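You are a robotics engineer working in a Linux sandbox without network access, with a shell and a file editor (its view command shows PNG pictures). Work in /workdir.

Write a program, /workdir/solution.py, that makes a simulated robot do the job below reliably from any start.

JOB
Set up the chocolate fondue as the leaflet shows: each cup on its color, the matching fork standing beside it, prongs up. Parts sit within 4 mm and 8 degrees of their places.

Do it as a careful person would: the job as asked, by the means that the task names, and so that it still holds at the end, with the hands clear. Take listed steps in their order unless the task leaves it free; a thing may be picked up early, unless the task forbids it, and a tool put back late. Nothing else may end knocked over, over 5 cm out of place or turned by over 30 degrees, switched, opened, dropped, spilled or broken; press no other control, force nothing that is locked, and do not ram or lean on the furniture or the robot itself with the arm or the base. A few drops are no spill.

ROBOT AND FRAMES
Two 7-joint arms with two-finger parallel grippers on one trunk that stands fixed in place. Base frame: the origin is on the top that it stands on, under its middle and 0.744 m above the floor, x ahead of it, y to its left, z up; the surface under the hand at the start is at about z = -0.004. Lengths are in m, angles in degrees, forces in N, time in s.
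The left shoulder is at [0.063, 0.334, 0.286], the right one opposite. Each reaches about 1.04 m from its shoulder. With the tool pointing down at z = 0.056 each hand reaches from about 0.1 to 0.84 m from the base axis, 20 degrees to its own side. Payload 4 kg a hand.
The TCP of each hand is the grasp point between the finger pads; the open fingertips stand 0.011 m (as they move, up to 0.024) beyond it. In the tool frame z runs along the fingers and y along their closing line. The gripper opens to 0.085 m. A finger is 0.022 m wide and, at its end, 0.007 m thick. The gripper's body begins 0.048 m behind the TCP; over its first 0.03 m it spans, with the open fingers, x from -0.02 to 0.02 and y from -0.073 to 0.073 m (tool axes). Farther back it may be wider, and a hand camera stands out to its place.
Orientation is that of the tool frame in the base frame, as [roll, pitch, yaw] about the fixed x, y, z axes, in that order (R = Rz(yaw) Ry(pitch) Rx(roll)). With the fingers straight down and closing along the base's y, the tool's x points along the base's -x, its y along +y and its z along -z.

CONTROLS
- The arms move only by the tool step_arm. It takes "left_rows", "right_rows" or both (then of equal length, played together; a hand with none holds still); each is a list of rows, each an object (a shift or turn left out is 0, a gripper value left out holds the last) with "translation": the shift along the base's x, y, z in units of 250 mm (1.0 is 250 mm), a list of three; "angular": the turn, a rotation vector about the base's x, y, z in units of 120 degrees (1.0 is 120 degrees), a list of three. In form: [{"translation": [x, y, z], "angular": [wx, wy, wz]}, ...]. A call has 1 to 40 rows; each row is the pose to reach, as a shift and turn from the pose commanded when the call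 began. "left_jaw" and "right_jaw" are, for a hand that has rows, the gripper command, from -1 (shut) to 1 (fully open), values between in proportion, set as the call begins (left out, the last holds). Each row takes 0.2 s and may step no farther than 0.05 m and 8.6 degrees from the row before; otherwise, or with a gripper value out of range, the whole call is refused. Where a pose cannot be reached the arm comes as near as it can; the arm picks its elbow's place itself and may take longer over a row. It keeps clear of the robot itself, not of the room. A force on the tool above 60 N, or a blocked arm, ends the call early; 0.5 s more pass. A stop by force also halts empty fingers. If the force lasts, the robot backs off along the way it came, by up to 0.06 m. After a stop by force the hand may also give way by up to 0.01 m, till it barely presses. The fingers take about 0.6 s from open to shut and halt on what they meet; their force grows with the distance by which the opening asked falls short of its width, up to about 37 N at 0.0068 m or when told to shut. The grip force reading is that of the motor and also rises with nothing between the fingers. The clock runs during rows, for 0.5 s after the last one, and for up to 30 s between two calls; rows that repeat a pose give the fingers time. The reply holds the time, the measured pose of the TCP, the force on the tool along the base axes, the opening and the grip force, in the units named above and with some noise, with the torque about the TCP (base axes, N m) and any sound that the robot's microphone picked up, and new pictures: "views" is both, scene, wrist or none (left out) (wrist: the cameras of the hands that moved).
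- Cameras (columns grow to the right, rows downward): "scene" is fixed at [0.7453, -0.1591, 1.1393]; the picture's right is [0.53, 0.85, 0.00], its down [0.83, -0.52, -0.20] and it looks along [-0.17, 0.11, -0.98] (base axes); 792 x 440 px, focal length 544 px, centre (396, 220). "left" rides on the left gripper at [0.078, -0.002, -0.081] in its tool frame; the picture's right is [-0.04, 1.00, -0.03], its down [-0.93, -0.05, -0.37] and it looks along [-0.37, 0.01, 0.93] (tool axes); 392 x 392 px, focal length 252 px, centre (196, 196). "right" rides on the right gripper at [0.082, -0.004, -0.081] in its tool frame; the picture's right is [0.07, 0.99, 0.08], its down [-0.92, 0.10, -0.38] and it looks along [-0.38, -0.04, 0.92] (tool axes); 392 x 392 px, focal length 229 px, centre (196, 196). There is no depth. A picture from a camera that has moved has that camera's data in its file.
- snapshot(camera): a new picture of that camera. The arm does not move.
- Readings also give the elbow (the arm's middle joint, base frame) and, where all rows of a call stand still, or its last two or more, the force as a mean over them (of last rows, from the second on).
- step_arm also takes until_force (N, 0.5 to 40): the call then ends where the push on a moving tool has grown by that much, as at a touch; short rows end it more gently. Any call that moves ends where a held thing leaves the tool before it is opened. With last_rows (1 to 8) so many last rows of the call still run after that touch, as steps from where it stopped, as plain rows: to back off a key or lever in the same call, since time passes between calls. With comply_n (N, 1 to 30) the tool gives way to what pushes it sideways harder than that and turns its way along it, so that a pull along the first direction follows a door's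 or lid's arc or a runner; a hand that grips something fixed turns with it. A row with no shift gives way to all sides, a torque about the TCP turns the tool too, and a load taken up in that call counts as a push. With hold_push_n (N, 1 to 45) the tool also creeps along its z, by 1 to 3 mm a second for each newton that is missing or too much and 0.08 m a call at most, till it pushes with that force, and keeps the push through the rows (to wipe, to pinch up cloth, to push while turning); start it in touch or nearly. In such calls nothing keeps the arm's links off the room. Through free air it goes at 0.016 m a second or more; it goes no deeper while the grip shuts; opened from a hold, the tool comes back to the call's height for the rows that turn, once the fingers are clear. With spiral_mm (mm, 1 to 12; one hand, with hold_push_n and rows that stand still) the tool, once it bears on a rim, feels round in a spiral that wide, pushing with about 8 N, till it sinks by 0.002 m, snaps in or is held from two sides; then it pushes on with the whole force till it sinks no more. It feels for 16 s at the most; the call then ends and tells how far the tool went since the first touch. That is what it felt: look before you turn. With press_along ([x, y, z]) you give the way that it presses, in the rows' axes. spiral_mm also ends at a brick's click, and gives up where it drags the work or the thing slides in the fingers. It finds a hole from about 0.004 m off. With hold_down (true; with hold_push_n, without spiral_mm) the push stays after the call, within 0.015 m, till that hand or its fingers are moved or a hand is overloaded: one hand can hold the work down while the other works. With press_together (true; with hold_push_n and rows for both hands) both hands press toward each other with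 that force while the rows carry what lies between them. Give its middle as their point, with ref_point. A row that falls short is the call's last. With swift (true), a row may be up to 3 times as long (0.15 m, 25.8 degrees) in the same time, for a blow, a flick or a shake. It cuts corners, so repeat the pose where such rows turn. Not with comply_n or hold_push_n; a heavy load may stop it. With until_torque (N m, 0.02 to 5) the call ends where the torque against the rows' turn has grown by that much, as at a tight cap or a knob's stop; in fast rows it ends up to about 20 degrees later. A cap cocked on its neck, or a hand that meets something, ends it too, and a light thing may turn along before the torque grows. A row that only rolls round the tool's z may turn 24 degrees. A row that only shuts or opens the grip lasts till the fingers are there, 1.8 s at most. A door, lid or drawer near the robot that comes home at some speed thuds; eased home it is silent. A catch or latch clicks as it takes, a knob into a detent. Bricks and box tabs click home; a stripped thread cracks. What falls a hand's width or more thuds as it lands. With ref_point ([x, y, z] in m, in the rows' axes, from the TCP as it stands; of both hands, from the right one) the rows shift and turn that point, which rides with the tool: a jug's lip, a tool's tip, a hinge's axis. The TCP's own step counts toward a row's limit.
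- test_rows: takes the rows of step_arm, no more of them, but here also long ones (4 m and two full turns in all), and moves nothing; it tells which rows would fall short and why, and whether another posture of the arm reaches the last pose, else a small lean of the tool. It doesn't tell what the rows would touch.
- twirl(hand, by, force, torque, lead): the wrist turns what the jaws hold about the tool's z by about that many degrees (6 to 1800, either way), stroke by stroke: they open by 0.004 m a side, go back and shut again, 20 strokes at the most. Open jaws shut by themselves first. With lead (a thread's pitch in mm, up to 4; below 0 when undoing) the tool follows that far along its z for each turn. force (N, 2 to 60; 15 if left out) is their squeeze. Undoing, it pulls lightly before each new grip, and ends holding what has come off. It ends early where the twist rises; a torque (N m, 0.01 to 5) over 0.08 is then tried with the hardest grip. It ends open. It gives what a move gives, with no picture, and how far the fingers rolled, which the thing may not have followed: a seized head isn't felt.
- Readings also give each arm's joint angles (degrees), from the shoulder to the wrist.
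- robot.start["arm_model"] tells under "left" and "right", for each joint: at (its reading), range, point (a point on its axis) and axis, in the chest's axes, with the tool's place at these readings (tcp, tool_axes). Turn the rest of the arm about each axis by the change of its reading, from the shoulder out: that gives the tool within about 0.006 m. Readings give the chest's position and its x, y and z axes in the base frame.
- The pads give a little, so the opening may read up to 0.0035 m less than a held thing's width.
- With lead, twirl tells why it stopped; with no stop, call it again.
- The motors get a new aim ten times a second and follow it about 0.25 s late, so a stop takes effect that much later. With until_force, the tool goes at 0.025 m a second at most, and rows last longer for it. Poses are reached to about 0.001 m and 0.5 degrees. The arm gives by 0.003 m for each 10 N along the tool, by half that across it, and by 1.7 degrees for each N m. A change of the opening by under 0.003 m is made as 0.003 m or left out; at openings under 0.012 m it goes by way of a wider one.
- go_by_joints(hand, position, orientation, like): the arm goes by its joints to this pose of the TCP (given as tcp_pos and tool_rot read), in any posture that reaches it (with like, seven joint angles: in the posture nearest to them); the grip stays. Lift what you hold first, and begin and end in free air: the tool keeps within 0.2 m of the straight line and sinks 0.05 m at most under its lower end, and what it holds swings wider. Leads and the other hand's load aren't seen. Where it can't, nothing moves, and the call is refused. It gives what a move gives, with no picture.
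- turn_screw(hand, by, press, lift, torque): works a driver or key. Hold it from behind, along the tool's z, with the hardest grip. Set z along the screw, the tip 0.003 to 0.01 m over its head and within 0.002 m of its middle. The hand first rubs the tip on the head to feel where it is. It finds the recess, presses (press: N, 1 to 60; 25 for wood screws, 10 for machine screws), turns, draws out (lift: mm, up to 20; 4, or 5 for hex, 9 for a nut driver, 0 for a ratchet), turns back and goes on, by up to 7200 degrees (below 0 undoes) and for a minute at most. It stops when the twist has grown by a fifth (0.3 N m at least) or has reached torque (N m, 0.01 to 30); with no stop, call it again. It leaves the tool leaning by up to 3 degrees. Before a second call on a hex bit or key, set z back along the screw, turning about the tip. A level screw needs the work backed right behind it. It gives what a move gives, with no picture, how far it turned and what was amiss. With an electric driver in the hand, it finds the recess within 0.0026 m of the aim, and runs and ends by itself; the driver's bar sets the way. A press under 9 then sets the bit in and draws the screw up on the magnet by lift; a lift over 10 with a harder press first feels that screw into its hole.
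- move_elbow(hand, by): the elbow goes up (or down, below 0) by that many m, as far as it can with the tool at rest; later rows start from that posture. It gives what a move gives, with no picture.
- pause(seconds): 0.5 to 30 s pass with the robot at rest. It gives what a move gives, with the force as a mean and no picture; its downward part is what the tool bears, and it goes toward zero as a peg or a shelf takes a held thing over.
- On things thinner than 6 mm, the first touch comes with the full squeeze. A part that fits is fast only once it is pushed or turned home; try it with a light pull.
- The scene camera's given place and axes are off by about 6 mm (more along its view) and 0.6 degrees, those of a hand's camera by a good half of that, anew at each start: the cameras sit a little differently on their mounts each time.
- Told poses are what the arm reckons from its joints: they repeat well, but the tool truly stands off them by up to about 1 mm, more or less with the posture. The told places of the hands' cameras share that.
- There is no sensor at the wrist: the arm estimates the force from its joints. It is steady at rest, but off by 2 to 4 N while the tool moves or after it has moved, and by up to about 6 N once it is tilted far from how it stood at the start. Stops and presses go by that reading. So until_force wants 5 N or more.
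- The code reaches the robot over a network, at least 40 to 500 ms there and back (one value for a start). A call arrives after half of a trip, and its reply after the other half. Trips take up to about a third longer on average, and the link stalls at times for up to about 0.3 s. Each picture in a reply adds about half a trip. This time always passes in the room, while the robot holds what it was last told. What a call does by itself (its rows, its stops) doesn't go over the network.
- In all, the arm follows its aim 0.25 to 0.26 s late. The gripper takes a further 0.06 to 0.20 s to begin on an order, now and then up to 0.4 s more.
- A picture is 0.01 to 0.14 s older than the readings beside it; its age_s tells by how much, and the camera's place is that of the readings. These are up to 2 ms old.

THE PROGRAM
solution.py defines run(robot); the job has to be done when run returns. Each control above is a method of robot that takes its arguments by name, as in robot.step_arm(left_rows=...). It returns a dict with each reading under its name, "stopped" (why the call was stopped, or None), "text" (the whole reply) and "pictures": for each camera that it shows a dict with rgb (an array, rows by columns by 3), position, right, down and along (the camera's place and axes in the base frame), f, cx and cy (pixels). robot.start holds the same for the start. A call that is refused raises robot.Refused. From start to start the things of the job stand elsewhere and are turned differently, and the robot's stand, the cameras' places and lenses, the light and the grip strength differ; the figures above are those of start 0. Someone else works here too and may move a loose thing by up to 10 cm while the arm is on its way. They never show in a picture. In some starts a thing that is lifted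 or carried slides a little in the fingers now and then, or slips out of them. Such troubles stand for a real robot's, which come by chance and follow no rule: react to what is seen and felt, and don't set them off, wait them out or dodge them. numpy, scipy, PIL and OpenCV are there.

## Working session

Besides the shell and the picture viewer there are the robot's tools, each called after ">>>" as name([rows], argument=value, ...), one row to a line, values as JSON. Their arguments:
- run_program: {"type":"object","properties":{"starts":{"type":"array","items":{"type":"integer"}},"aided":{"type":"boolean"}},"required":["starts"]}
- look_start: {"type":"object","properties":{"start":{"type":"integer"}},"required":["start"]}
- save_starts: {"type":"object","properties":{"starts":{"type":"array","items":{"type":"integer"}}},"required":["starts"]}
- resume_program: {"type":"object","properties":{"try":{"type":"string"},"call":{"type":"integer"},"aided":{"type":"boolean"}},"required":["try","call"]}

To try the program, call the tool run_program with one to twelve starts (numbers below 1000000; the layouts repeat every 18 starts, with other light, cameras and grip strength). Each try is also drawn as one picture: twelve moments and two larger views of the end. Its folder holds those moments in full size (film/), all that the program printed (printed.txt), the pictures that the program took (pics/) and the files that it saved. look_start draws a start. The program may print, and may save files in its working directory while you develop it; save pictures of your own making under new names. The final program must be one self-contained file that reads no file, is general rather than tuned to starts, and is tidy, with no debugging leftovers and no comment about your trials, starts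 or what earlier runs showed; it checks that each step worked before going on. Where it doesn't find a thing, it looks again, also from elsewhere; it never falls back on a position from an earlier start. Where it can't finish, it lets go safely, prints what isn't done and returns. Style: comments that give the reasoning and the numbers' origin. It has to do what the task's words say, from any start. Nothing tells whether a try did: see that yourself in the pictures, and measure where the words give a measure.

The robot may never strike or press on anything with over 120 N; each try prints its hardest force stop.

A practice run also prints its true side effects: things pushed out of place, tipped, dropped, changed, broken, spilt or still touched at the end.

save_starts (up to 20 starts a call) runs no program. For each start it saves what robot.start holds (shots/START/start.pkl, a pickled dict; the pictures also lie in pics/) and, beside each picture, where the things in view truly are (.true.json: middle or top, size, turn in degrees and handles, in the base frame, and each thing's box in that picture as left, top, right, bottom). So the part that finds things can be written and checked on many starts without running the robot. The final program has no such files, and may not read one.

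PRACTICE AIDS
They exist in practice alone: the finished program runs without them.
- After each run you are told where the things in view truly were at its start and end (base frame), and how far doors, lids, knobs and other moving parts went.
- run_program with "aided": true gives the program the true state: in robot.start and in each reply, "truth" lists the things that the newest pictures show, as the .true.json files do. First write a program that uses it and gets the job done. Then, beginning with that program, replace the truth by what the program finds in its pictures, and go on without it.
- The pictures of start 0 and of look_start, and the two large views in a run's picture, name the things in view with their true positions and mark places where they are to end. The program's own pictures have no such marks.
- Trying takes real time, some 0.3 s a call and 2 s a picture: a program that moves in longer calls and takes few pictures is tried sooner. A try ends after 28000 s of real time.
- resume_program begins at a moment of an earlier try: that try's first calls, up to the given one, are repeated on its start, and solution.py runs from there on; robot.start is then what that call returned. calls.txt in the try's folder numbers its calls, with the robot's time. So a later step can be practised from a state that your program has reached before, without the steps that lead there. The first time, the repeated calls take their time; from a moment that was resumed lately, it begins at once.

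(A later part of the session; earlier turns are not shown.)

>>> run_program(starts=[110,116,109,98], aided=true)

```text
start 110: the program ran to its end; ended at 2167 s after 857 calls; force stops 0; side effects: none; picture: runs/033_start110/film.png
truly, at the start (base frame, m): fondue board middle [0.465, 0.021, 0.008], turned 86.0 degrees; candle holder middle [0.553, 0.275, 0.008], turned -102.0 degrees; tea light middle [0.545, 0.355, 0.008], turned -70.0 degrees; stand post middle [0.571, 0.413, 0.04], turned -120.0 degrees; stand post middle [0.506, 0.404, 0.04], turned -50.0 degrees; stand post middle [0.572, 0.453, 0.04], turned 133.0 degrees; stand post middle [0.53, 0.476, 0.04], turned 171.0 degrees; pot rest middle [0.422, 0.426, 0.011], turned -173.0 degrees; fondue pot middle [0.442, 0.31, 0.03], turned -91.0 degrees; red dipping cup middle [0.624, 0.369, 0.017], turned -58.0 degrees; red fondue fork middle [0.469, -0.326, 0.006], turned -93.0 degrees; orange dipping cup middle [0.64, -0.305, 0.018], turned 143.0 degrees; orange fondue fork middle [0.467, -0.213, 0.006], turned -92.0 degrees; yellow dipping cup middle [0.641, 0.44, 0.017], turned -14.0 degrees; yellow fondue fork middle [0.465, -0.406, 0.006], turned -93.0 degrees; green dipping cup middle [0.641, -0.39, 0.018], turned -39.0 degrees
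truly, at the end (base frame, m): fondue board middle [0.465, 0.021, 0.008], turned 86.0 degrees; candle holder middle [0.646, -0.303, 0.022], turned -1.0 degrees; tea light middle [0.624, 0.37, 0.008], turned -41.0 degrees; stand post middle [0.571, 0.413, 0.04], turned -120.0 degrees; stand post middle [0.506, 0.404, 0.04], turned -50.0 degrees; stand post middle [0.572, 0.453, 0.04], turned 133.0 degrees; stand post middle [0.53, 0.476, 0.04], turned 171.0 degrees; pot rest middle [0.422, 0.426, 0.011], turned -173.0 degrees; fondue pot middle [0.442, 0.31, 0.03], turned -91.0 degrees; red dipping cup middle [0.396, -0.082, 0.031], turned -48.0 degrees; red fondue fork middle [0.471, -0.325, 0.006], turned -93.0 degrees; orange dipping cup middle [0.457, -0.086, 0.031], turned 124.0 degrees; orange fondue fork middle [0.468, -0.212, 0.006], turned -92.0 degrees; yellow dipping cup middle [0.519, -0.09, 0.031], turned -30.0 degrees; yellow fondue fork middle [0.467, -0.406, 0.006], turned -93.0 degrees; green dipping cup middle [0.412, 0.133, 0.031], turned 20.0 degrees
129 it is no longer where it was
238 FLIPPED purple cup
277 ON EDGE holder
330 FLIPPED tea light
410 purple cup: it is not to be found
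484 purple cup: it is not to be found
557 purple cup: it is not to be found
633 purple cup: it is not to be found
706 purple cup: it is not to be found
781 purple cup: it is not to be found
854 purple cup: it is not to be found
857 Not done: purple cup, holder, tea light
calls 857 clock 2167.1 cpu 754

start 116: the program ran to its end; ended at 3467 s after 1105 calls; force stops 0; side effects: none; picture: runs/033_start116/film.png
truly, at the start (base frame, m): fondue board middle [0.478, -0.083, 0.008], turned 71.0 degrees; candle holder middle [0.535, 0.158, 0.008], turned -104.0 degrees; tea light middle [0.549, 0.224, 0.008], turned -159.0 degrees; stand post middle [0.577, 0.256, 0.04], turned -24.0 degrees; stand post middle [0.518, 0.252, 0.04], turned -10.0 degrees; stand post middle [0.588, 0.294, 0.04], turned -34.0 degrees; stand post middle [0.551, 0.306, 0.04], turned 102.0 degrees; pot rest middle [0.446, 0.313, 0.011], turned -107.0 degrees; fondue pot middle [0.43, 0.195, 0.029], turned -107.0 degrees; red dipping cup middle [0.634, 0.197, 0.017], turned -55.0 degrees; red fondue fork middle [0.342, -0.447, 0.006], turned -96.0 degrees; orange dipping cup middle [0.525, -0.443, 0.017], turned 10.0 degrees; orange fondue fork middle [0.364, -0.334, 0.006], turned 79.0 degrees; yellow dipping cup middle [0.666, 0.266, 0.017], turned -135.0 degrees; yellow fondue fork middle [0.334, -0.522, 0.006], turned -96.0 degrees; green dipping cup middle [0.511, -0.526, 0.017], turned -6.0 degrees
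truly, at the end (base frame, m): fondue board middle [0.478, -0.083, 0.008], turned 71.0 degrees; candle holder middle [0.478, -0.083, 0.021], turned 10.0 degrees; tea light middle [0.572, -0.005, 0.035], turned -168.0 degrees; stand post middle [0.577, 0.256, 0.04], turned -24.0 degrees; stand post middle [0.518, 0.252, 0.04], turned -10.0 degrees; stand post middle [0.588, 0.294, 0.04], turned -34.0 degrees; stand post middle [0.551, 0.306, 0.04], turned 102.0 degrees; pot rest middle [0.446, 0.313, 0.011], turned -107.0 degrees; fondue pot middle [0.43, 0.195, 0.029], turned -107.0 degrees; red dipping cup middle [0.387, -0.162, 0.03], turned -134.0 degrees; red fondue fork middle [0.342, -0.447, 0.006], turned -96.0 degrees; orange dipping cup middle [0.443, -0.182, 0.03], turned 35.0 degrees; orange fondue fork middle [0.364, -0.334, 0.006], turned 79.0 degrees; yellow dipping cup middle [0.501, -0.203, 0.03], turned -155.0 degrees; yellow fondue fork middle [0.334, -0.522, 0.006], turned -96.0 degrees; green dipping cup middle [0.456, 0.036, 0.03], turned 79.0 degrees
144 HOOK purple cup Trouble('it is no longer where it was')
200 FLIPPED holder
242 HOOK tea light Trouble('the fingers did not close on it')
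358 tea light: the fingers did not close on it
485 tea light: no hand can take it
611 tea light: no hand can take it
736 tea light: the fingers met something
859 tea light: the fingers did not close on it
988 tea light: the fingers met something
1101 tea light: no hand can take it
1105 Not done: tea light
calls 1105 clock 3466.6 cpu 2301

start 109: the program ran to its end; ended at 1730 s after 754 calls; force stops 0; side effects: none; picture: runs/033_start109/film.png
truly, at the start (base frame, m): fondue board middle [0.437, 0.044, 0.004], turned 102.0 degrees; candle holder middle [0.599, 0.212, 0.001], turned 126.0 degrees; tea light middle [0.473, 0.383, 0.004], turned -114.0 degrees; stand post middle [0.475, 0.428, 0.036], turned -134.0 degrees; stand post middle [0.437, 0.417, 0.036], turned -7.0 degrees; stand post middle [0.464, 0.466, 0.036], turned 149.0 degrees; stand post middle [0.403, 0.442, 0.036], turned 139.0 degrees; pot rest middle [0.334, 0.405, 0.008], turned -74.0 degrees; fondue pot middle [0.369, 0.294, 0.026], turned 133.0 degrees; red dipping cup middle [0.562, 0.402, 0.014], turned 22.0 degrees; red fondue fork middle [0.549, -0.313, 0.003], turned -88.0 degrees; orange dipping cup middle [0.696, -0.296, 0.014], turned -35.0 degrees; orange fondue fork middle [0.551, -0.194, 0.003], turned 91.0 degrees; yellow dipping cup middle [0.515, 0.485, 0.014], turned -169.0 degrees; yellow fondue fork middle [0.552, -0.39, 0.003], turned -88.0 degrees; green dipping cup middle [0.7, -0.37, 0.014], turned -14.0 degrees
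truly, at the end (base frame, m): fondue board middle [0.437, 0.044, 0.004], turned 102.0 degrees; candle holder middle [0.437, 0.044, 0.018], turned 127.0 degrees; tea light middle [0.436, 0.046, 0.034], turned -37.0 degrees; stand post middle [0.475, 0.428, 0.036], turned -134.0 degrees; stand post middle [0.437, 0.417, 0.036], turned -6.0 degrees; stand post middle [0.464, 0.466, 0.036], turned 149.0 degrees; stand post middle [0.405, 0.447, 0.002], turned -163.0 degrees; pot rest middle [0.334, 0.405, 0.008], turned -74.0 degrees; fondue pot middle [0.369, 0.294, 0.026], turned 133.0 degrees; red dipping cup middle [0.4, -0.071, 0.027], turned -71.0 degrees; red fondue fork middle [0.549, -0.313, 0.003], turned -88.0 degrees; orange dipping cup middle [0.46, -0.058, 0.027], turned -52.0 degrees; orange fondue fork middle [0.551, -0.194, 0.003], turned 91.0 degrees; yellow dipping cup middle [0.518, -0.046, 0.027], turned 174.0 degrees; yellow fondue fork middle [0.552, -0.39, 0.003], turned -88.0 degrees; green dipping cup middle [0.357, 0.134, 0.027], turned 93.0 degrees
147 HOOK purple cup Trouble('it is no longer where it was')
203 FLIPPED holder
254 FLIPPED tea light
371 tea light: the fingers did not close on it
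501 tea light: the fingers did not close on it
754 The fondue is set up.
calls 754 clock 1730.0 cpu 613

start 98: the program ran to its end; ended at 3323 s after 1126 calls; force stops 0; side effects: none; picture: runs/033_start98/film.png
truly, at the start (base frame, m): fondue board middle [0.478, -0.083, 0.008], turned 71.0 degrees; candle holder middle [0.535, 0.158, 0.008], turned -104.0 degrees; tea light middle [0.549, 0.224, 0.008], turned -159.0 degrees; stand post middle [0.577, 0.256, 0.04], turned -24.0 degrees; stand post middle [0.518, 0.252, 0.04], turned -10.0 degrees; stand post middle [0.588, 0.294, 0.04], turned -34.0 degrees; stand post middle [0.551, 0.306, 0.04], turned 102.0 degrees; pot rest middle [0.446, 0.313, 0.011], turned -107.0 degrees; fondue pot middle [0.43, 0.195, 0.029], turned -107.0 degrees; red dipping cup middle [0.634, 0.197, 0.017], turned -55.0 degrees; red fondue fork middle [0.342, -0.447, 0.006], turned -96.0 degrees; orange dipping cup middle [0.525, -0.443, 0.017], turned 10.0 degrees; orange fondue fork middle [0.364, -0.334, 0.006], turned 79.0 degrees; yellow dipping cup middle [0.666, 0.266, 0.017], turned -135.0 degrees; yellow fondue fork middle [0.334, -0.522, 0.006], turned -96.0 degrees; green dipping cup middle [0.511, -0.526, 0.017], turned -6.0 degrees
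truly, at the end (base frame, m): fondue board middle [0.478, -0.083, 0.008], turned 71.0 degrees; candle holder middle [0.471, -0.076, 0.035], turned -130.0 degrees; tea light middle [0.57, -0.004, 0.035], turned -169.0 degrees; stand post middle [0.577, 0.256, 0.04], turned -24.0 degrees; stand post middle [0.518, 0.252, 0.04], turned -10.0 degrees; stand post middle [0.588, 0.294, 0.04], turned -34.0 degrees; stand post middle [0.551, 0.306, 0.04], turned 102.0 degrees; pot rest middle [0.446, 0.313, 0.011], turned -107.0 degrees; fondue pot middle [0.43, 0.195, 0.029], turned -107.0 degrees; red dipping cup middle [0.387, -0.162, 0.03], turned -135.0 degrees; red fondue fork middle [0.346, -0.45, 0.006], turned -97.0 degrees; orange dipping cup middle [0.443, -0.182, 0.03], turned -23.0 degrees; orange fondue fork middle [0.369, -0.337, 0.006], turned 78.0 degrees; yellow dipping cup middle [0.5, -0.202, 0.03], turned -155.0 degrees; yellow fondue fork middle [0.337, -0.524, 0.006], turned -97.0 degrees; green dipping cup middle [0.456, 0.036, 0.03], turned 78.0 degrees
98 the fingers did not close on it
194 HOOK purple cup Trouble('it is no longer where it was')
228 ON EDGE holder
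266 HOOK tea light Trouble('it is no longer where it was')
381 tea light: the fingers did not close on it
497 tea light: the fingers did not close on it
629 tea light: the fingers met something
749 tea light: the fingers did not close on it
877 tea light: it is no longer where it was
995 tea light: no hand can take it
1123 tea light: the fingers did not close on it
1126 Not done: tea light
calls 1126 clock 3322.6 cpu 2063
```

```bash
cd /workdir; cat dev/lg.sh; for s in 110 116 109 98; do echo == $s; grep -E "PRINT|SEARCHED|TAKE|SET_DOWN|HEARD" runs/033_start$s/log.txt | tail -n +5 | head -32 | cut -c1-130; done
```

```text
lg () 
{ 
    awk -v a=$2 -v b=$3 '$1>=a && $1<=b' runs/${1/_/_start}/log.txt | cut -c1-130
}
== 110
 129   254 PRINT it is no longer where it was
 169   341 SEARCHED green cup [ 0.592 -0.342  0.018] err[-0.5 -0.5 -0.4] tilt 0/0 yaw 0/-38
 169   341 TAKE green cup right [ 0.592 -0.342  0.018] tilt 0
 186   369 TAKE purple cup right [ 0.646 -0.227  0.018] tilt 58
 196   418 SET_DOWN [ 0.61  -0.343  0.025]
 218   456 TAKE purple cup right [ 0.595 -0.35   0.021] tilt 47
 227   476 SET_DOWN [ 0.646 -0.227  0.   ]
 238   495 PRINT FLIPPED purple cup
 238   495 TAKE holder right [0.553 0.275 0.008] tilt 32
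 250   550 SET_DOWN [ 0.64  -0.314  0.022]
 277   605 PRINT ON EDGE holder
 277   605 TAKE tea light left [0.546 0.355 0.008] tilt 24
 285   650 SET_DOWN [0.64  0.433 0.019]
 311   700 TAKE tea light left [0.64  0.44  0.018] tilt 58
 321   726 SET_DOWN [0.623 0.369 0.   ]
 330   741 PRINT FLIPPED tea light
 395   899 SEARCHED purple cup None 
 395   899 TAKE blue cup left [0.631 0.172 0.014] tilt 0
 410   931 PRINT purple cup: it is not to be found
 473  1092 SEARCHED purple cup None 
 484  1122 PRINT purple cup: it is not to be found
 546  1284 SEARCHED purple cup None 
 557  1315 PRINT purple cup: it is not to be found
 622  1492 SEARCHED purple cup None 
 633  1527 PRINT purple cup: it is not to be found
 695  1694 SEARCHED purple cup None 
 706  1727 PRINT purple cup: it is not to be found
 770  1904 SEARCHED purple cup None 
 781  1938 PRINT purple cup: it is not to be found
 843  2120 SEARCHED purple cup None 
 854  2158 PRINT purple cup: it is not to be found
 857  2167 PRINT Not done: purple cup, holder, tea light
== 116
 140   305 TAKE purple cup right [ 0.492 -0.38   0.017] tilt 32
 144   335 PRINT HOOK purple cup Trouble('it is no longer where it was')
 144   335 TAKE holder left [0.535 0.157 0.008] tilt 32
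 154   386 SET_DOWN [0.665 0.258 0.021]
 178   437 TAKE holder left [0.665 0.27  0.022] tilt 66
 189   467 SET_DOWN [ 0.535  0.157 -0.   ]
 200   488 PRINT FLIPPED holder
 200   488 TAKE tea light left [0.549 0.224 0.007] tilt 38
 209   533 SET_DOWN [ 0.492 -0.372  0.018]
 232   580 TAKE tea light right [ 0.499 -0.378  0.043] tilt 66
 242   603 PRINT HOOK tea light Trouble('the fingers did not close on it')
 283   703 SEARCHED purple cup [ 0.495 -0.372  0.017] 
 283   703 TAKE blue cup left [0.602 0.137 0.017] tilt 0
 298   731 TAKE purple cup right [ 0.495 -0.372  0.017] tilt 0
 325   782 TAKE holder left [0.532 0.158 0.008] tilt 0
 347   819 TAKE tea light right [0.353 0.174 0.007] tilt 0
 358   843 PRINT tea light: the fingers did not close on it
 457  1178 SEARCHED tea light [ 0.547 -0.511  0.023] err[ -24.3 -506.2  -12.1] tilt 92/90 yaw -165/-169
 485  1258 PRINT tea light: no hand can take it
 582  1610 SEARCHED tea light [ 0.549 -0.487  0.025] err[ -21.5 -481.7   -9.7] tilt 92/90 yaw 153/-169
 611  1697 PRINT tea light: no hand can take it
 707  2053 SEARCHED tea light [ 0.344 -0.316  0.01 ] err[-226.7 -311.5  -24.9] tilt 86/90 yaw 59/-169
 728  2118 TAKE tea light right [ 0.344 -0.316  0.01 ] tilt 28
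 736  2155 PRINT tea light: the fingers met something
 822  2464 SEARCHED tea light [ 0.568 -0.006  0.059] err[-3.2 -1.  23.9] tilt 93/90 yaw 126/-169
 848  2544 TAKE tea light left [ 0.568 -0.006  0.059] tilt 55
 859  2570 PRINT tea light: the fingers did not close on it
 955  2904 SEARCHED tea light [ 0.571 -0.005  0.037] err[0.2 0.2 1.6] tilt 89/90 yaw -7/-169
 981  2989 TAKE tea light right [ 0.571 -0.005  0.037] tilt 33
 988  3029 PRINT tea light: the fingers met something
1076  3360 SEARCHED tea light [ 0.543 -0.547  0.021] err[ -29.4 -541.9  -14.2] tilt 90/90 yaw -108/-168
1101  3440 PRINT tea light: no hand can take it
== 109
 143   273 TAKE purple cup right [ 0.704 -0.217  0.014] tilt 32
 147   299 PRINT HOOK purple cup Trouble('it is no longer where it was')
 147   299 TAKE holder right [0.599 0.212 0.001] tilt 32
 157   346 SET_DOWN [ 0.695 -0.305  0.019]
 183   398 TAKE holder right [ 0.696 -0.298  0.016] tilt 52
 193   423 SET_DOWN [ 0.699 -0.37  -0.003]
 203   439 PRINT FLIPPED holder
 203   439 TAKE tea light left [0.474 0.383 0.004] tilt 38
 212   486 SET_DOWN [0.599 0.219 0.011]
 232   520 TAKE tea light right [0.597 0.213 0.008] tilt 66
 242   546 SET_DOWN [ 0.699 -0.37  -0.003]
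 254   569 PRINT FLIPPED tea light
 296   659 SEARCHED purple cup [ 0.704 -0.218  0.014] 
 296   659 TAKE blue cup left [0.554 0.33  0.014] tilt 0
 312   686 TAKE purple cup right [ 0.704 -0.218  0.014] tilt 0
 336   726 TAKE holder right [ 0.7   -0.37   0.005] tilt 0
 361   767 TAKE tea light left [0.393 0.46  0.004] tilt 6
 371   800 PRINT tea light: the fingers did not close on it
 456  1067 SEARCHED tea light [0.388 0.459 0.02 ] err[-52.4 417.2 -13. ] tilt 90/180 yaw 60/40
 467  1115 SEARCHED post [ 0.405  0.447 -0.   ] err[-0.4  0.1 -2.4] tilt 90/90 yaw -174/-163
 493  1173 TAKE tea light left [0.388 0.459 0.02 ] tilt 32
 501  1205 PRINT tea light: the fingers did not close on it
 554  1313 SEARCHED tea light [0.441 0.043 0.026] err[ 0.9  1.3 -7. ] tilt 0/180 yaw 101/40
 576  1403 SEARCHED post [0.405 0.447 0.001] err[-0.2 -0.3 -1.3] tilt 85/90 yaw 92/-163
 594  1454 TAKE tea light right [0.441 0.043 0.026] tilt 24
 604  1502 SET_DOWN [0.599 0.205 0.011]
 633  1554 TAKE tea light left [0.599 0.212 0.008] tilt 58
 754  1730 PRINT The fondue is set up.
== 98
 138   302 TAKE orange cup right [ 0.46  -0.437  0.017] tilt 0
 155   328 TAKE yellow cup left [0.666 0.265 0.017] tilt 0
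 172   357 TAKE green cup right [ 0.51  -0.527  0.017] tilt 0
 190   388 TAKE purple cup right [ 0.491 -0.38   0.017] tilt 32
 194   416 PRINT HOOK purple cup Trouble('it is no longer where it was')
 194   416 TAKE holder left [0.534 0.157 0.008] tilt 32
 204   465 SET_DOWN [0.665 0.257 0.022]
 228   514 PRINT ON EDGE holder
 228   514 TAKE tea light left [0.549 0.224 0.008] tilt 38
 238   563 SET_DOWN [ 0.491 -0.372  0.018]
 261   608 TAKE tea light right [ 0.508 -0.381  0.044] tilt 78
 266   620 PRINT HOOK tea light Trouble('it is no longer where it was')
 307   713 SEARCHED purple cup [ 0.493 -0.381  0.017] 
 307   713 TAKE blue cup left [0.601 0.136 0.017] tilt 0
 322   737 TAKE purple cup right [ 0.493 -0.381  0.017] tilt 0
 348   783 TAKE holder left [0.672 0.273 0.008] tilt 0
 372   823 TAKE tea light left [0.679 0.29  0.008] tilt 0
 381   840 PRINT tea light: the fingers did not close on it
 465  1103 SEARCHED tea light [ 0.376 -0.32   0.011] err[-195.2 -315.7  -24. ] tilt 86/90 yaw 82/-173
 488  1174 TAKE tea light right [ 0.376 -0.32   0.011] tilt 28
 497  1221 PRINT tea light: the fingers did not close on it
 596  1548 SEARCHED tea light [ 0.377 -0.321  0.008] err[-194.1 -316.7  -27.1] tilt 88/90 yaw 59/-173
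 619  1612 TAKE tea light left [ 0.377 -0.321  0.008] tilt 36
 629  1662 PRINT tea light: the fingers met something
 712  1939 SEARCHED tea light [ 0.566 -0.005  0.058] err[-5.  -1.2 23.1] tilt 96/90 yaw 114/-173
 738  2019 TAKE tea light right [ 0.566 -0.005  0.058] tilt 72
 749  2038 PRINT tea light: the fingers did not close on it
 847  2354 SEARCHED tea light [ 0.54  -0.551  0.018] err[ -30.  -547.3  -16.7] tilt 88/90 yaw -73/-169
 873  2437 TAKE tea light right [ 0.54  -0.551  0.018] tilt 30
 877  2468 PRINT tea light: it is no longer where it was
 972  2778 SEARCHED tea light [ 0.376 -0.321  0.01 ] err[-194.1 -316.6  -25.2] tilt 88/90 yaw 65/-169
 995  2848 PRINT tea light: no hand can take it
```

```bash
cd /workdir && . dev/lg.sh; lg 033_116 312 347; lg 033_109 325 361; lg 033_98 335 372
```

```text
 312   759   feel left 9.8 [ 0.4 -0. ]
 315   762   fit inspect 0.55 v1 [-0.8 -0.7  0.1] [ 0.2  1.2 -0. ]
 315   762     purple cup 
 315   762   inspect purple cup True 0.21
 322   776   fit marks 0.47 v1 [ 0.6 -0.  -0.1] [ 0.8 -1.3  0.2]
 325   782   fit marks 0.52 v1 [ 0.5  0.3 -0.7] [-2.2 -0.8  0.3]
 325   782 TAKE holder left [0.532 0.158 0.008] tilt 0
 326   784   shut 0.0593 0.0
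 328   787   fit take 0.53 v1 [ 1.1  0.3 -0. ] [ 0.  0. -0.]
 328   787     holder err[ 1.3 -0.1 -0.3] tilt 0/180 yaw 1/47
 330   793   feel left 0.4 [0.1 0.3]
 331   795   shut 0.0427 29.5
 332   796   took 0.0427
 336   801   fit check_grip 0.52 v1 [ 0.   0.1 -0.1] [0. 0. 0.]
 336   801   fit check_grip 0.52 v1 [ 0.1  0.1 -0.3] [ 0. -0.  0.]
 336   801   fit check_grip 0.52 v1 [ 0.9  0.1 -1.5] [ 0.  -0.8  0. ]
 336   801     grip 0.0427 err[ 1.6 -0.7 -0.2] tilt 0/180 yaw -34/10
 336   801   fit fit_board 0.74 v1 [ 0.3 -0.3  0.4] [0.  0.  0.1]
 338   806   feel left 9.2 [ 0.6 -0.4]
 341   809   fit inspect 0.60 v1 [-0.6  0.5 -0. ] [ 0.7  0.7 -0.2]
 341   809     holder err[ 0.6 -0.2 -0.2] tilt 1/180 yaw -34/10
 341   809   inspect holder True 0.12
 345   815   fit marks 0.25 v1 [ 0.7 -0.2 -0.2] [-0.6  0.6 -0.1]
 347   819   fit marks 0.35 v1 [ 0.8  0.5 -0.7] [-1.5 -0.1 -0.4]
 347   819 TAKE tea light right [0.353 0.174 0.007] tilt 0
 326   711   feel left 10.1 [ 0.2 -0.4]
 329   713   fit inspect 0.67 v1 [-0.6 -0.9  0.1] [-0.1  1.3 -0. ]
 329   713     purple cup 
 329   713   inspect purple cup True 0.25
 333   719   fit marks 0.43 v1 [-0.3  0.3 -0.2] [2.1 1.9 0.5]
 336   726   fit marks 0.49 v1 [ 0.2 -0.3 -0.2] [-1.   1.9  0.3]
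 336   726 TAKE holder right [ 0.7   -0.37   0.005] tilt 0
 340   734   fit take 0.42 v1 [ 0.4 -0.3 -0.1] [0. 0. 0.]
 340   734     holder err[ 0.5 -0.3 -0.1] tilt 0/180 yaw 0/41
 342   739   feel left -0.0 [-0.4  0. ]
 343   740   shut 0.0433 40.0
 344   742   took 0.0433
 348   746   fit check_grip 0.30 v1 [-0.  -0.  -0.1] [-0.  0.  0.]
 348   746   fit check_grip 0.30 v1 [ 0.2  0.  -0.7] [-0. -0.  0.]
 348   746   fit check_grip 0.45 v1 [8.6 0.1 8.5] [ 0.   5.5 -0. ]
 348   746     grip 0.0433 err[ 0.2  0.2 -0.6] tilt 0/180 yaw 87/127
 348   746   fit fit_board 0.89 v1 [ 0.  -0.2 -0.1] [0. 0. 0.]
 350   750   feel left 9.0 [ 0.1 -0.1]
 353   753   fit inspect 0.44 v1 [ 1.1  0.2 -0.1] [-0.8 -0.6 -0. ]
 353   753     holder err[1.7 0.3 0.2] tilt 1/180 yaw 87/127
 353   753   inspect holder True 0.35
 359   763   fit marks 0.37 v1 [ 0.2  1.  -0.2] [-1.9 -0.6 -0.1]
 361   767   fit marks 0.40 v1 [-0.8  1.5 -0.8] [ 1.1  0.4 -0.1]
 361   767 TAKE tea light left [0.393 0.46  0.004] tilt 6
 336   763   feel left 10.0 [-0.1  0.2]
 339   766   fit inspect 0.56 v1 [-0.2 -0.   0.1] [ 0.   0.6 -0.1]
 339   766     purple cup 
 339   766   inspect purple cup True 0.11
 345   777   fit marks 0.39 v1 [ 0.1 -0.2 -0. ] [-0.1  0.8 -0.3]
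 348   783   fit marks 0.19 v1 [-0.9  1.4 -0.1] [0.  0.5 0.2]
 348   783 TAKE holder left [0.672 0.273 0.008] tilt 0
 349   785   shut 0.0593 0.1
 351   788   fit take 0.31 v1 [-1.6 -0.2  0. ] [ 0.   0.  -0.2]
 351   788     holder err[  3.1   8.8 -13.8] tilt 0/90 yaw -0/0
 353   794   feel left -0.0 [ 0.4 -0.4]
 354   795   shut 0.0437 24.6
 355   796   took 0.0437
 360   804   fit check_grip 0.12 v1 [-0.3  0.1 -0.2] [ 0. -0. -0.]
 360   804   fit check_grip 0.13 v1 [-0.1  0.1  5.6] [ 0. -0.  0.]
 360   804   fit check_grip 0.26 v1 [ 8.6 -0.1  3.6] [-0. -7.  0.]
 360   804     grip 0.0437 err[  6.4  -8.  -15.6] tilt 0/90 yaw -124/-127
 360   804   fit fit_board 0.76 v1 [ 0.1 -0.1 -0.1] [0.  0.  0.1]
 362   809   feel left 8.4 [ 0.3 -1.1]
 363   810   shut 0.0593 0.0
 365   811   fit inspect 0.32 v1 [-0.7 -1.5  0. ] [ 0.5  0.4 -0. ]
 365   811     holder err[  6.6 -10.  -13.6] tilt 1/90 yaw -124/-130
 365   811   inspect holder True 0.67
 369   817   fit marks 0.36 v1 [-1.2 -1.1 -0.1] [0.9 1.2 0.3]
 372   823   fit marks 0.28 v1 [ 0.1  0.6 -0. ] [-1.  -0.4 -0.2]
 372   823 TAKE tea light left [0.679 0.29  0.008] tilt 0
```

```bash
cd /workdir && ls -t dev | head -40; grep -l SEARCHED runs/0[12]*/log.txt runs/03*/log.txt | while read f; do echo $f $(grep -c "slipped" $f) $(ls $(dirname $f)/states.pkl 2>/dev/null | wc -l); done | awk '$2>0'
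```

```text
z_flip2.py
pb_job.py
p9_scene.py
t_face4.py
t_face3.py
t_face2.py
t_face.py
z_flip.py
pa_plan.py
t_flip.py
z_lean.py
p0_doc.py
t_strips.py
p8_kinds.py
p6_fit.py
p1_geom.py
t_lean.py
p3_shapes.py
scene024_84.pkl
scene024_87.pkl
scene024_86.pkl
scene021_62.pkl
scene024_81.pkl
scene016_47.pkl
scene024_77.pkl
scene016_45.pkl
t_pin.py
t_post.py
p5_view.py
z_drop2.py
sol022b.py
z_drop.py
t_dry.py
p7_board.py
p4_arm.py
p2_kin.py
scene101.pkl
scene102.pkl
scene100.pkl
scene92.pkl
```

```bash
cd /workdir && ls dev | tr '\n' ' '; for f in runs/0[123]*/log.txt; do d=$(dirname $f); n=$(grep -c -E "PRINT.*slip" $f); [ $n -gt 0 ] && echo $d $(ls $d/states.pkl 2>/dev/null | wc -l) $(grep -E "PRINT.*slip" $f | cut -c1-60); done; for f in runs/02[0-9]*/log.txt; do grep -H PRINT $f | grep -v "set up" | cut -c6-110; done | head -70
```

```text
ba0.py base0.py cal.pkl calls.py ed.py exp_base.py grips.py lg.sh meas.py mk.sh mont.py moves.py odd.py off.py ortho_all.py p0_doc.py p1_geom.py p2_kin.py p3_shapes.py p4_arm.py p5_view.py p6_fit.py p7_board.py p8_kinds.py p9_scene.py pa_plan.py pb_job.py rec.py replay.py scene014_0.pkl scene014_5.pkl scene015_37.pkl scene015_38.pkl scene015_39.pkl scene015_40.pkl scene015_42.pkl scene015_43.pkl scene016_44.pkl scene016_45.pkl scene016_46.pkl scene016_47.pkl scene016_48.pkl scene016_49.pkl scene020_58.pkl scene020_60.pkl scene021_52.pkl scene021_62.pkl scene021_63.pkl scene021_65.pkl scene021_66.pkl scene024_77.pkl scene024_81.pkl scene024_84.pkl scene024_86.pkl scene024_87.pkl scene100.pkl scene101.pkl scene102.pkl scene106.pkl scene107.pkl scene91.pkl scene92.pkl scene94.pkl scene96.pkl sh.py sol016.py sol022b.py st.py t_board.py t_cal.py t_cup.py t_dry.py t_face.py t_face2.py t_face3.py t_face4.py t_find.py t_fix.py t_flip.py t_grip.py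 t_leaf.py t_lean.py t_margin.py t_pin.py t_plan.py t_post.py t_pot.py t_scene.py t_shape.py t_strips.py t_tray.py x_collect.py z_drop.py z_drop2.py z_flip.py z_flip2.py z_lean.py z_log.py runs/014_start5 0 595 1183 PRINT purple fork: it has slipped out
020_start50/log.txt: 400   653 PRINT blue fork: it does not go in
020_start52/log.txt: 271   475 PRINT post: it is no longer where it was
020_start52/log.txt: 317   582 PRINT post: there was no room for the fingers
020_start52/log.txt: 363   694 PRINT post: there was no room for the fingers
020_start52/log.txt: 423   838 PRINT post: there was no room for the fingers
020_start52/log.txt: 480   969 PRINT post: there was no room for the fingers
020_start52/log.txt: 528  1087 PRINT post: there was no room for the fingers
020_start52/log.txt: 597  1247 PRINT post: there was no room for the fingers
020_start52/log.txt: 600  1259 PRINT Not done: post, rest, pot, blue fork, orange fork, purple fork, gree
020_start56/log.txt: 125   257 PRINT green cup: it is no longer where it was
020_start56/log.txt: 190   422 PRINT blue cup: it is not to be found
020_start60/log.txt: 143   314 PRINT blue cup: it is no longer where it was
020_start60/log.txt: 343   749 PRINT rest: stopped (left hand): the held thing left the tool; the command
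020_start60/log.txt: 655  1455 PRINT blue cup: no hand can take it
020_start60/log.txt: 736  1707 PRINT blue cup: held like this it can't be put there
020_start60/log.txt: 807  1904 PRINT blue cup: the fingers met something
020_start60/log.txt: 959  2218 PRINT blue cup: it does not go in
020_start60/log.txt:1027  2394 PRINT blue fork: it is not to be found
020_start60/log.txt:1086  2531 PRINT blue fork: it is not to be found
020_start60/log.txt:1168  2732 PRINT blue cup: the fingers met something
020_start60/log.txt:1251  2953 PRINT blue cup: the fingers met something
020_start60/log.txt:1309  3136 PRINT blue cup: the fingers met something
020_start60/log.txt:1522  3588 PRINT blue cup: it does not go in
020_start60/log.txt:1711  3996 PRINT green cup: it does not go in
020_start60/log.txt:1738  4044 PRINT green cup: the board is not to be found
020_start60/log.txt:1765  4092 PRINT green cup: the board is not to be found
020_start60/log.txt:1792  4143 PRINT green cup: the board is not to be found
020_start60/log.txt:1819  4190 PRINT green cup: the board is not to be found
020_start60/log.txt:1848  4248 PRINT green cup: the board is not to be found
020_start60/log.txt:1850  4254 PRINT Not done: green cup, blue cup, purple cup, pot, orange fork, blue fo
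020_start61/log.txt: 538   939 PRINT orange cup: no hand can take it
020_start61/log.txt: 596  1098 PRINT orange cup: no hand can take it
020_start61/log.txt: 656  1293 PRINT orange cup: the fingers met something
020_start61/log.txt: 725  1496 PRINT orange cup: the fingers met something
020_start61/log.txt: 793  1696 PRINT orange cup: the fingers met something
020_start61/log.txt: 850  1876 PRINT orange cup: the fingers met something
020_start61/log.txt: 913  2075 PRINT orange cup: the fingers met something
020_start61/log.txt: 917  2084 PRINT Not done: orange cup, yellow cup, blue fork
020_start72/log.txt:  95   198 PRINT orange cup: the fingers met something
021_start43/log.txt: 418   671 PRINT pot: it does not go in
021_start62/log.txt: 129   281 PRINT green cup: the fingers did not close on it
021_start62/log.txt: 336   658 PRINT rest: the fingers met something
021_start62/log.txt: 411   821 PRINT pot: no hand can take it
021_start62/log.txt: 517  1205 PRINT pot: there was no room for the fingers
021_start62/log.txt: 605  1528 PRINT pot: it is no longer where it was
021_start62/log.txt: 699  1858 PRINT pot: it is not to be found
021_start62/log.txt: 821  2262 PRINT pot: it is no longer where it was
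021_start62/log.txt: 955  2674 PRINT pot: it is no longer where it was
021_start62/log.txt:1079  3074 PRINT pot: it is no longer where it was
021_start62/log.txt:1082  3080 PRINT Not done: pot, blue fork, orange fork, purple fork, green fork, yell
022_start70/log.txt: 135   322 PRINT green cup: the fingers did not close on it
022_start73/log.txt: 293   496 PRINT rest: stopped (left hand): the held thing left the tool; the command
022_start73/log.txt: 354   674 PRINT rest: no hand can take it
022_start73/log.txt: 414   844 PRINT rest: no hand can take it
022_start73/log.txt: 510  1180 PRINT rest: no hand can take it
022_start73/log.txt: 570  1350 PRINT rest: no hand can take it
022_start73/log.txt: 632  1532 PRINT rest: no hand can take it
022_start73/log.txt: 692  1714 PRINT rest: no hand can take it
022_start73/log.txt: 695  1724 PRINT Not done: rest, pot, blue fork, orange fork, purple fork, green fork
022_start74/log.txt: 129   252 PRINT green cup: it is no longer where it was
022_start76/log.txt: 412   704 PRINT yellow fork: there is no clear way
022_start76/log.txt: 413   706 PRINT yellow fork: there is no clear way
022_start76/log.txt: 414   709 PRINT yellow fork: there is no clear way
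022_start76/log.txt: 415   711 PRINT yellow fork: there is no clear way
022_start76/log.txt: 416   713 PRINT yellow fork: there is no clear way
022_start76/log.txt: 417   715 PRINT yellow fork: there is no clear way
022_start76/log.txt: 418   718 PRINT yellow fork: there is no clear way
022_start76/log.txt: 419   720 PRINT An arm could not move clear: there is no clear way
022_start76/log.txt: 419   720 PRINT Not done: yellow fork, red fork, blue fork's prongs, orange fork's p
023_start76/log.txt: 185   327 PRINT DROP holder [ 0.564 -0.076  0.101]
```

```bash
cd /workdir && grep -H -E "SEARCH|PRINT" runs/02[3-9]*/log.txt | grep -E -i "holder|light" | cut -c6-140; . dev/lg.sh; lg 033_116 358 460 | grep -v "  fit" | cut -c1-100; lg 033_110 330 396 | grep -v "  fit" | cut -c1-100
```

```text
023_start76/log.txt: 185   327 PRINT DROP holder [ 0.564 -0.076  0.101]
023_start76/log.txt: 189   332 PRINT holder: dropped
023_start76/log.txt: 218   367 SEARCH holder
023_start76/log.txt: 237   460 SEARCHED holder [ 0.563 -0.076  0.018] err[-0.8  0.  -0.4] tilt 1/0 yaw 109/10
023_start79/log.txt: 240   502 PRINT DROP holder [0.552 0.05  0.091]
023_start79/log.txt: 244   508 PRINT holder: dropped
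023_start79/log.txt: 272   545 SEARCH holder
023_start79/log.txt: 284   597 SEARCHED holder [0.55  0.051 0.002] err[ 0.2 -0.7  0.3] tilt 0/0 yaw 0/111
023_start80/log.txt: 302   681 PRINT holder: stopped (left hand): the held thing left the tool; the commanded pose is now the measured 
023_start80/log.txt: 330   722 SEARCH holder
023_start80/log.txt: 342   771 SEARCHED holder [0.535 0.158 0.008] err[-0.3  0.   0.3] tilt 0/0 yaw -0/-103
023_start80/log.txt: 384   855 PRINT DROP tea light [0.523 0.012 0.113]
023_start80/log.txt: 388   860 PRINT tea light: dropped
023_start80/log.txt: 417   903 SEARCH tea light
023_start80/log.txt: 473  1115 SEARCHED tea light [0.352 0.214 0.015] err[-163.2  198.9  -19.9] tilt 84/90 yaw 161/-103
023_start80/log.txt: 484  1162 PRINT tea light: no hand can take it
023_start80/log.txt: 515  1218 SEARCH tea light
023_start80/log.txt: 571  1420 SEARCHED tea light [0.351 0.208 0.019] err[-164.3  192.9  -16.1] tilt 84/90 yaw 139/-103
023_start80/log.txt: 583  1465 PRINT tea light: no hand can take it
023_start80/log.txt: 613  1518 SEARCH tea light
023_start80/log.txt: 657  1695 SEARCHED tea light [0.512 0.014 0.059] err[-2.5 -0.9 24.4] tilt 93/90 yaw -14/-103
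023_start80/log.txt: 700  1803 PRINT tea light: the fingers did not close on it
023_start80/log.txt: 732  1854 SEARCH tea light
023_start80/log.txt: 786  2058 SEARCHED tea light [ 0.242 -0.313  0.019] err[-272.8 -327.9  -15.6] tilt 75/90 yaw 172/-103
023_start80/log.txt: 820  2146 PRINT tea light: no hand can take it
023_start80/log.txt: 849  2194 SEARCH tea light
023_start80/log.txt: 892  2364 SEARCHED tea light [0.513 0.015 0.058] err[-2.4 -0.4 23.5] tilt 92/90 yaw -76/-103
023_start80/log.txt: 937  2481 PRINT tea light: the fingers did not close on it
023_start80/log.txt: 967  2533 SEARCH tea light
023_start80/log.txt:1023  2739 SEARCHED tea light [0.513 0.015 0.059] err[-2.1  0.2 24. ] tilt 93/90 yaw -66/-103
023_start80/log.txt:1065  2847 PRINT tea light: the fingers did not close on it
023_start80/log.txt:1068  2854 PRINT Not done: tea light, post, post, post, post, rest, pot, blue fork, orange fork, purple fork, green
023_start82/log.txt: 266   525 PRINT DROP tea light [0.511 0.064 0.111]
023_start82/log.txt: 270   530 PRINT tea light: dropped
023_start82/log.txt: 298   564 SEARCH tea light
023_start82/log.txt: 321   665 SEARCHED tea light [0.514 0.06  0.052] err[ 0.6 -0.6 -0. ] tilt 2/0 yaw -0/77
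024_start81/log.txt:2528  7763 PRINT Not done: red cup, orange cup, yellow cup, green cup, blue cup, purple cup, tea light, post, post,
024_start84/log.txt: 251   470 PRINT DROP holder [0.506 0.016 0.104]
024_start84/log.txt: 255   476 PRINT holder: dropped
024_start84/log.txt: 284   512 SEARCH holder
024_start84/log.txt: 306   581 SEARCHED holder [0.507 0.016 0.023] err[0.5 0.2 1. ] tilt 0/0 yaw 97/179
024_start85/log.txt: 249   463 PRINT DROP holder [ 0.485 -0.048  0.096]
024_start85/log.txt: 253   468 PRINT holder: dropped
024_start85/log.txt: 282   504 SEARCH holder
024_start85/log.txt: 306   579 SEARCHED holder [ 0.486 -0.048  0.016] err[-0.2  0.6 -0.4] tilt 0/0 yaw 104/64
025_start84/log.txt: 251   464 PRINT DROP holder [0.507 0.016 0.104]
025_start84/log.txt: 255   470 PRINT holder: dropped
025_start84/log.txt: 284   505 SEARCH holder
025_start84/log.txt: 306   574 SEARCHED holder [0.506 0.016 0.023] err[ 0.7 -0.2  0.9] tilt 0/0 yaw 97/180
025_start88/log.txt: 333   660 PRINT DROP tea light [0.505 0.06  0.112]
025_start88/log.txt: 337   666 PRINT tea light: dropped
025_start88/log.txt: 365   704 SEARCH tea light
025_start88/log.txt: 387   777 SEARCHED tea light [0.504 0.061 0.028] err[ 1.1  0.9 -0.1] tilt 0/0 yaw 84/-8
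026_start89/log.txt: 209   438 PRINT tea light: stopped in row 3 (left hand): the held thing left the tool; the commanded pose is now t
026_start89/log.txt: 237   481 SEARCH tea light
026_start89/log.txt: 259   557 SEARCHED tea light [0.512 0.079 0.025] err[-0.1 -0.4 -0. ] tilt 0/0 yaw 95/-120
029_start109/log.txt: 214   384 PRINT holder: stopped (left hand): the held thing left the tool; the commanded pose is now the measured
029_start109/log.txt: 242   419 SEARCH holder
029_start109/log.txt: 309   690 SEARCHED holder [0.539 0.111 0.015] 
029_start109/log.txt: 352   805 PRINT holder: stopped in row 2 (left hand): the held thing left the tool; the commanded pose is now the
029_start109/log.txt: 381   843 SEARCH holder
029_start109/log.txt: 391   891 SEARCHED holder [0.597 0.213 0.001] 
029_start109/log.txt: 536  1084 PRINT tea light: it does not sit right
029_start109/log.txt: 565  1121 SEARCH tea light
029_start109/log.txt: 621  1333 SEARCHED tea light [ 0.44  -0.191  0.01 ] 
029_start109/log.txt: 632  1383 PRINT tea light: no hand can take it
029_start109/log.txt: 660  1422 SEARCH tea light
029_start109/log.txt: 716  1640 SEARCHED tea light [ 0.44  -0.191  0.01 ] 
029_start109/log.txt: 727  1681 PRINT tea light: no hand can take it
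029_start109/log.txt: 757  1726 SEARCH tea light
029_start109/log.txt: 810  1936 SEARCHED tea light [0.386 0.459 0.016] 
029_start109/log.txt: 821  1981 PRINT tea light: no hand can take it
029_start109/log.txt: 849  2018 SEARCH tea light
029_start109/log.txt: 904  2226 SEARCHED tea light [ 0.441 -0.191  0.012] 
029_start109/log.txt: 915  2259 PRINT tea light: no hand can take it
029_start109/log.txt: 944  2302 SEARCH tea light
029_start109/log.txt: 998  2524 SEARCHED tea light [ 0.44  -0.191  0.01 ] 
029_start109/log.txt:1010  2558 PRINT tea light: no hand can take it
029_start109/log.txt:1038  2600 SEARCH tea light
029_start109/log.txt:1093  2838 SEARCHED tea light [ 0.44  -0.191  0.01 ] 
029_start109/log.txt:1105  2879 PRINT tea light: no hand can take it
029_start109/log.txt:1108  2890 PRINT Not done: tea light, post, post, post, post, rest, pot, blue fork, orange fork, purple fork, gree
 358   843 PRINT tea light: the fingers did not close on it
 389   893 FIND_BOARD
 389   893   find block [0.66, 0.24, 0.24] [0.564 0.281 0.008]
 389   893   find rest [0.6, 0.23, 0.22] [0.446 0.312 0.011]
 389   893   find pot [0.76, 0.25] [0.452 0.187 0.03 ]
 389   893   find red fork [0.76, 0.58, 0.48] [ 0.391 -0.453  0.004]
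 389   893   find orange fork [0.71, 0.56, 0.53] [ 0.314 -0.325  0.004]
 389   893   find yellow fork [0.69, 0.5, 0.35] [ 0.383 -0.528  0.004]
 389   893   find green fork [0.83, 0.63, 0.61] [ 0.395 -0.415  0.005]
 389   893   find blue fork [0.81, 0.64, 0.61] [ 0.387 -0.49   0.004]
 389   893   find purple fork [0.69, 0.52, 0.51] [ 0.399 -0.377  0.005]
 389   893   find tea light [0.46, 0.4, 0.38] [0.352 0.175 0.004]
 389   893   find post [0.75, 0.32, 0.24, 0.22, 0.18, 0.17] [0.518 0.252 0.04 ]
 389   893     post err[ 0.   0.3 -1.6] tilt 0/0 yaw 73/-24
 389   893     post err[21.  15.6 -0.5] tilt 0/0 yaw 73/-10
 389   893     post err[ 0.6  0.2 -1.3] tilt 0/0 yaw 73/-34
 389   893     post err[-0.3 -0.3 -1.3] tilt 0/0 yaw 73/102
 389   893   find tray [0.68, 0.51, 0.48] [ 0.381 -0.433  0.003]
 389   893   tray 0.94 [0.15743259 0.11243259 0.        ] [ 0.391 -0.434 -0.004]
 389   893   find tray [0.73, 0.34, 0.27] [0.513 0.231 0.002]
 389   893   tray 0.76 [0.14543259 0.10993259 0.        ] [ 0.514  0.231 -0.004]
 389   893     tea light err[-218.6  179.1  -27.9] tilt 0/90 yaw 0/-169
 389   893     post err[ 0.1  0.4 -0.8] tilt 0/0 yaw 73/-24
 389   893     post err[ 0.6  0.1 -0.8] tilt 0/0 yaw 73/-34
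 389   893     post err[-0.3 -0.3 -0.8] tilt 0/0 yaw 73/102
 389   893     post err[ 0.3  0.3 -0.8] tilt 0/0 yaw -0/-10
 389   893     rest err[-0.1 -0.5  0. ] tilt 0/0 yaw 73/-107
 389   893     pot err[-0.5 -0.6 -0.1] tilt 0/0 yaw -107/-107
 389   893     red fork err[ 0.2 -0.3 -0.7] tilt 90/90 yaw 174/-96
 389   893     orange fork err[-0.1 -0.3 -0.7] tilt 90/90 yaw -11/79
 389   893     yellow fork 
 389   893     green fork err[ 0.4  0.3 -0.7] tilt 90/90 yaw 174/-96
 389   893     blue fork 
 389   893     purple fork 
 389   893 SEARCH tea light
 457  1178 SEARCHED tea light [ 0.547 -0.511  0.023] err[ -24.3 -506.2  -12.1] tilt 92/90 yaw -165/-
 330   741 PRINT FLIPPED tea light
 360   779 FIND_BOARD
 360   779   find block [0.73, 0.43, 0.36] [0.551 0.434 0.008]
 360   779   find blue cup [0.59, 0.23] [0.631 0.172 0.016]
 360   779   find purple cup [0.33, 0.14, 0.12] [ 0.643 -0.226  0.014]
 360   779   find rest [0.67, 0.29, 0.27] [0.422 0.426 0.011]
 360   779   find pot [0.83, 0.31, 0.3] [0.466 0.31  0.03 ]
 360   779   find red fork [0.87, 0.64, 0.55] [ 0.521 -0.327  0.005]
 360   779   find orange fork [0.85, 0.67, 0.56] [ 0.518 -0.214  0.006]
 360   779   find yellow fork [0.76, 0.6, 0.58] [ 0.518 -0.408  0.004]
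 360   779   find green fork [0.86, 0.69, 0.65] [ 0.523 -0.287  0.006]
 360   779   find blue fork [0.88, 0.7, 0.68] [ 0.519 -0.368  0.006]
 360   779   find purple fork [0.8, 0.62, 0.6] [ 0.42  -0.25   0.006]
 360   779   find holder [0.44, 0.39, 0.37] [0.62  0.372 0.006]
 360   779   find tea light [0.78, 0.44, 0.42] [0.624 0.369 0.007]
 360   779   find post [0.84, 0.7, 0.27, 0.22, 0.2, 0.18] [0.506 0.404 0.041]
 360   779     post err[ 0.2 -0.2 -0.5] tilt 0/0 yaw 89/-120
 360   779     post err[24.4  9.8 -0.9] tilt 0/0 yaw 89/-50
 360   779     post err[ 0.2  0.4 -0.7] tilt 0/0 yaw 89/133
 360   779     post err[  1.5 -21.7  -0.4] tilt 0/0 yaw 89/171
 360   779   find tray [0.55, 0.46, 0.43] [ 0.519 -0.299  0.003]
 360   779   tray 0.88 [0.12243259 0.15243259 0.        ] [ 0.517 -0.308 -0.004]
 360   779   find tray [0.77, 0.42, 0.41] [0.52  0.37  0.002]
 360   779   tray 0.7 [0.15043259 0.11193259 0.        ] [ 0.515  0.37  -0.004]
 360   779     blue cup 
 360   779     holder err[-410.5  109.5  -17.4] tilt 0/90 yaw -0/-1
 360   779     tea light err[-0.5 -0.8 -0.2] tilt 0/180 yaw 0/-41
 360   779     post err[0.1 0.3 0.8] tilt 0/0 yaw 89/133
 360   779     post err[ 0.1 -0.3  0.8] tilt 0/0 yaw 89/-120
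 360   779     post err[ 0.1 -0.5  0.8] tilt 0/0 yaw 0/-50
 360   779     post err[ 1.2 -0.3  0.8] tilt 0/0 yaw -0/171
 360   779     rest err[0.1 0.1 0.8] tilt 0/0 yaw 7/-173
 360   779     pot err[0.3 0.5 0.2] tilt 0/0 yaw -92/-91
 360   779     red fork err[-0.4  0.2 -0.1] tilt 90/90 yaw 177/-93
 360   779     orange fork err[-0.2 -0.7 -0.1] tilt 90/90 yaw 178/-92
 360   779     yellow fork err[-0.3 -0.3 -0.1] tilt 90/90 yaw 177/-93
 360   779     green fork 
 360   779     blue fork 
 360   779     purple fork 
 360   779 SEARCH purple cup
 395   899 SEARCHED purple cup None 
 395   899 TAKE blue cup left [0.631 0.172 0.014] tilt 0
```

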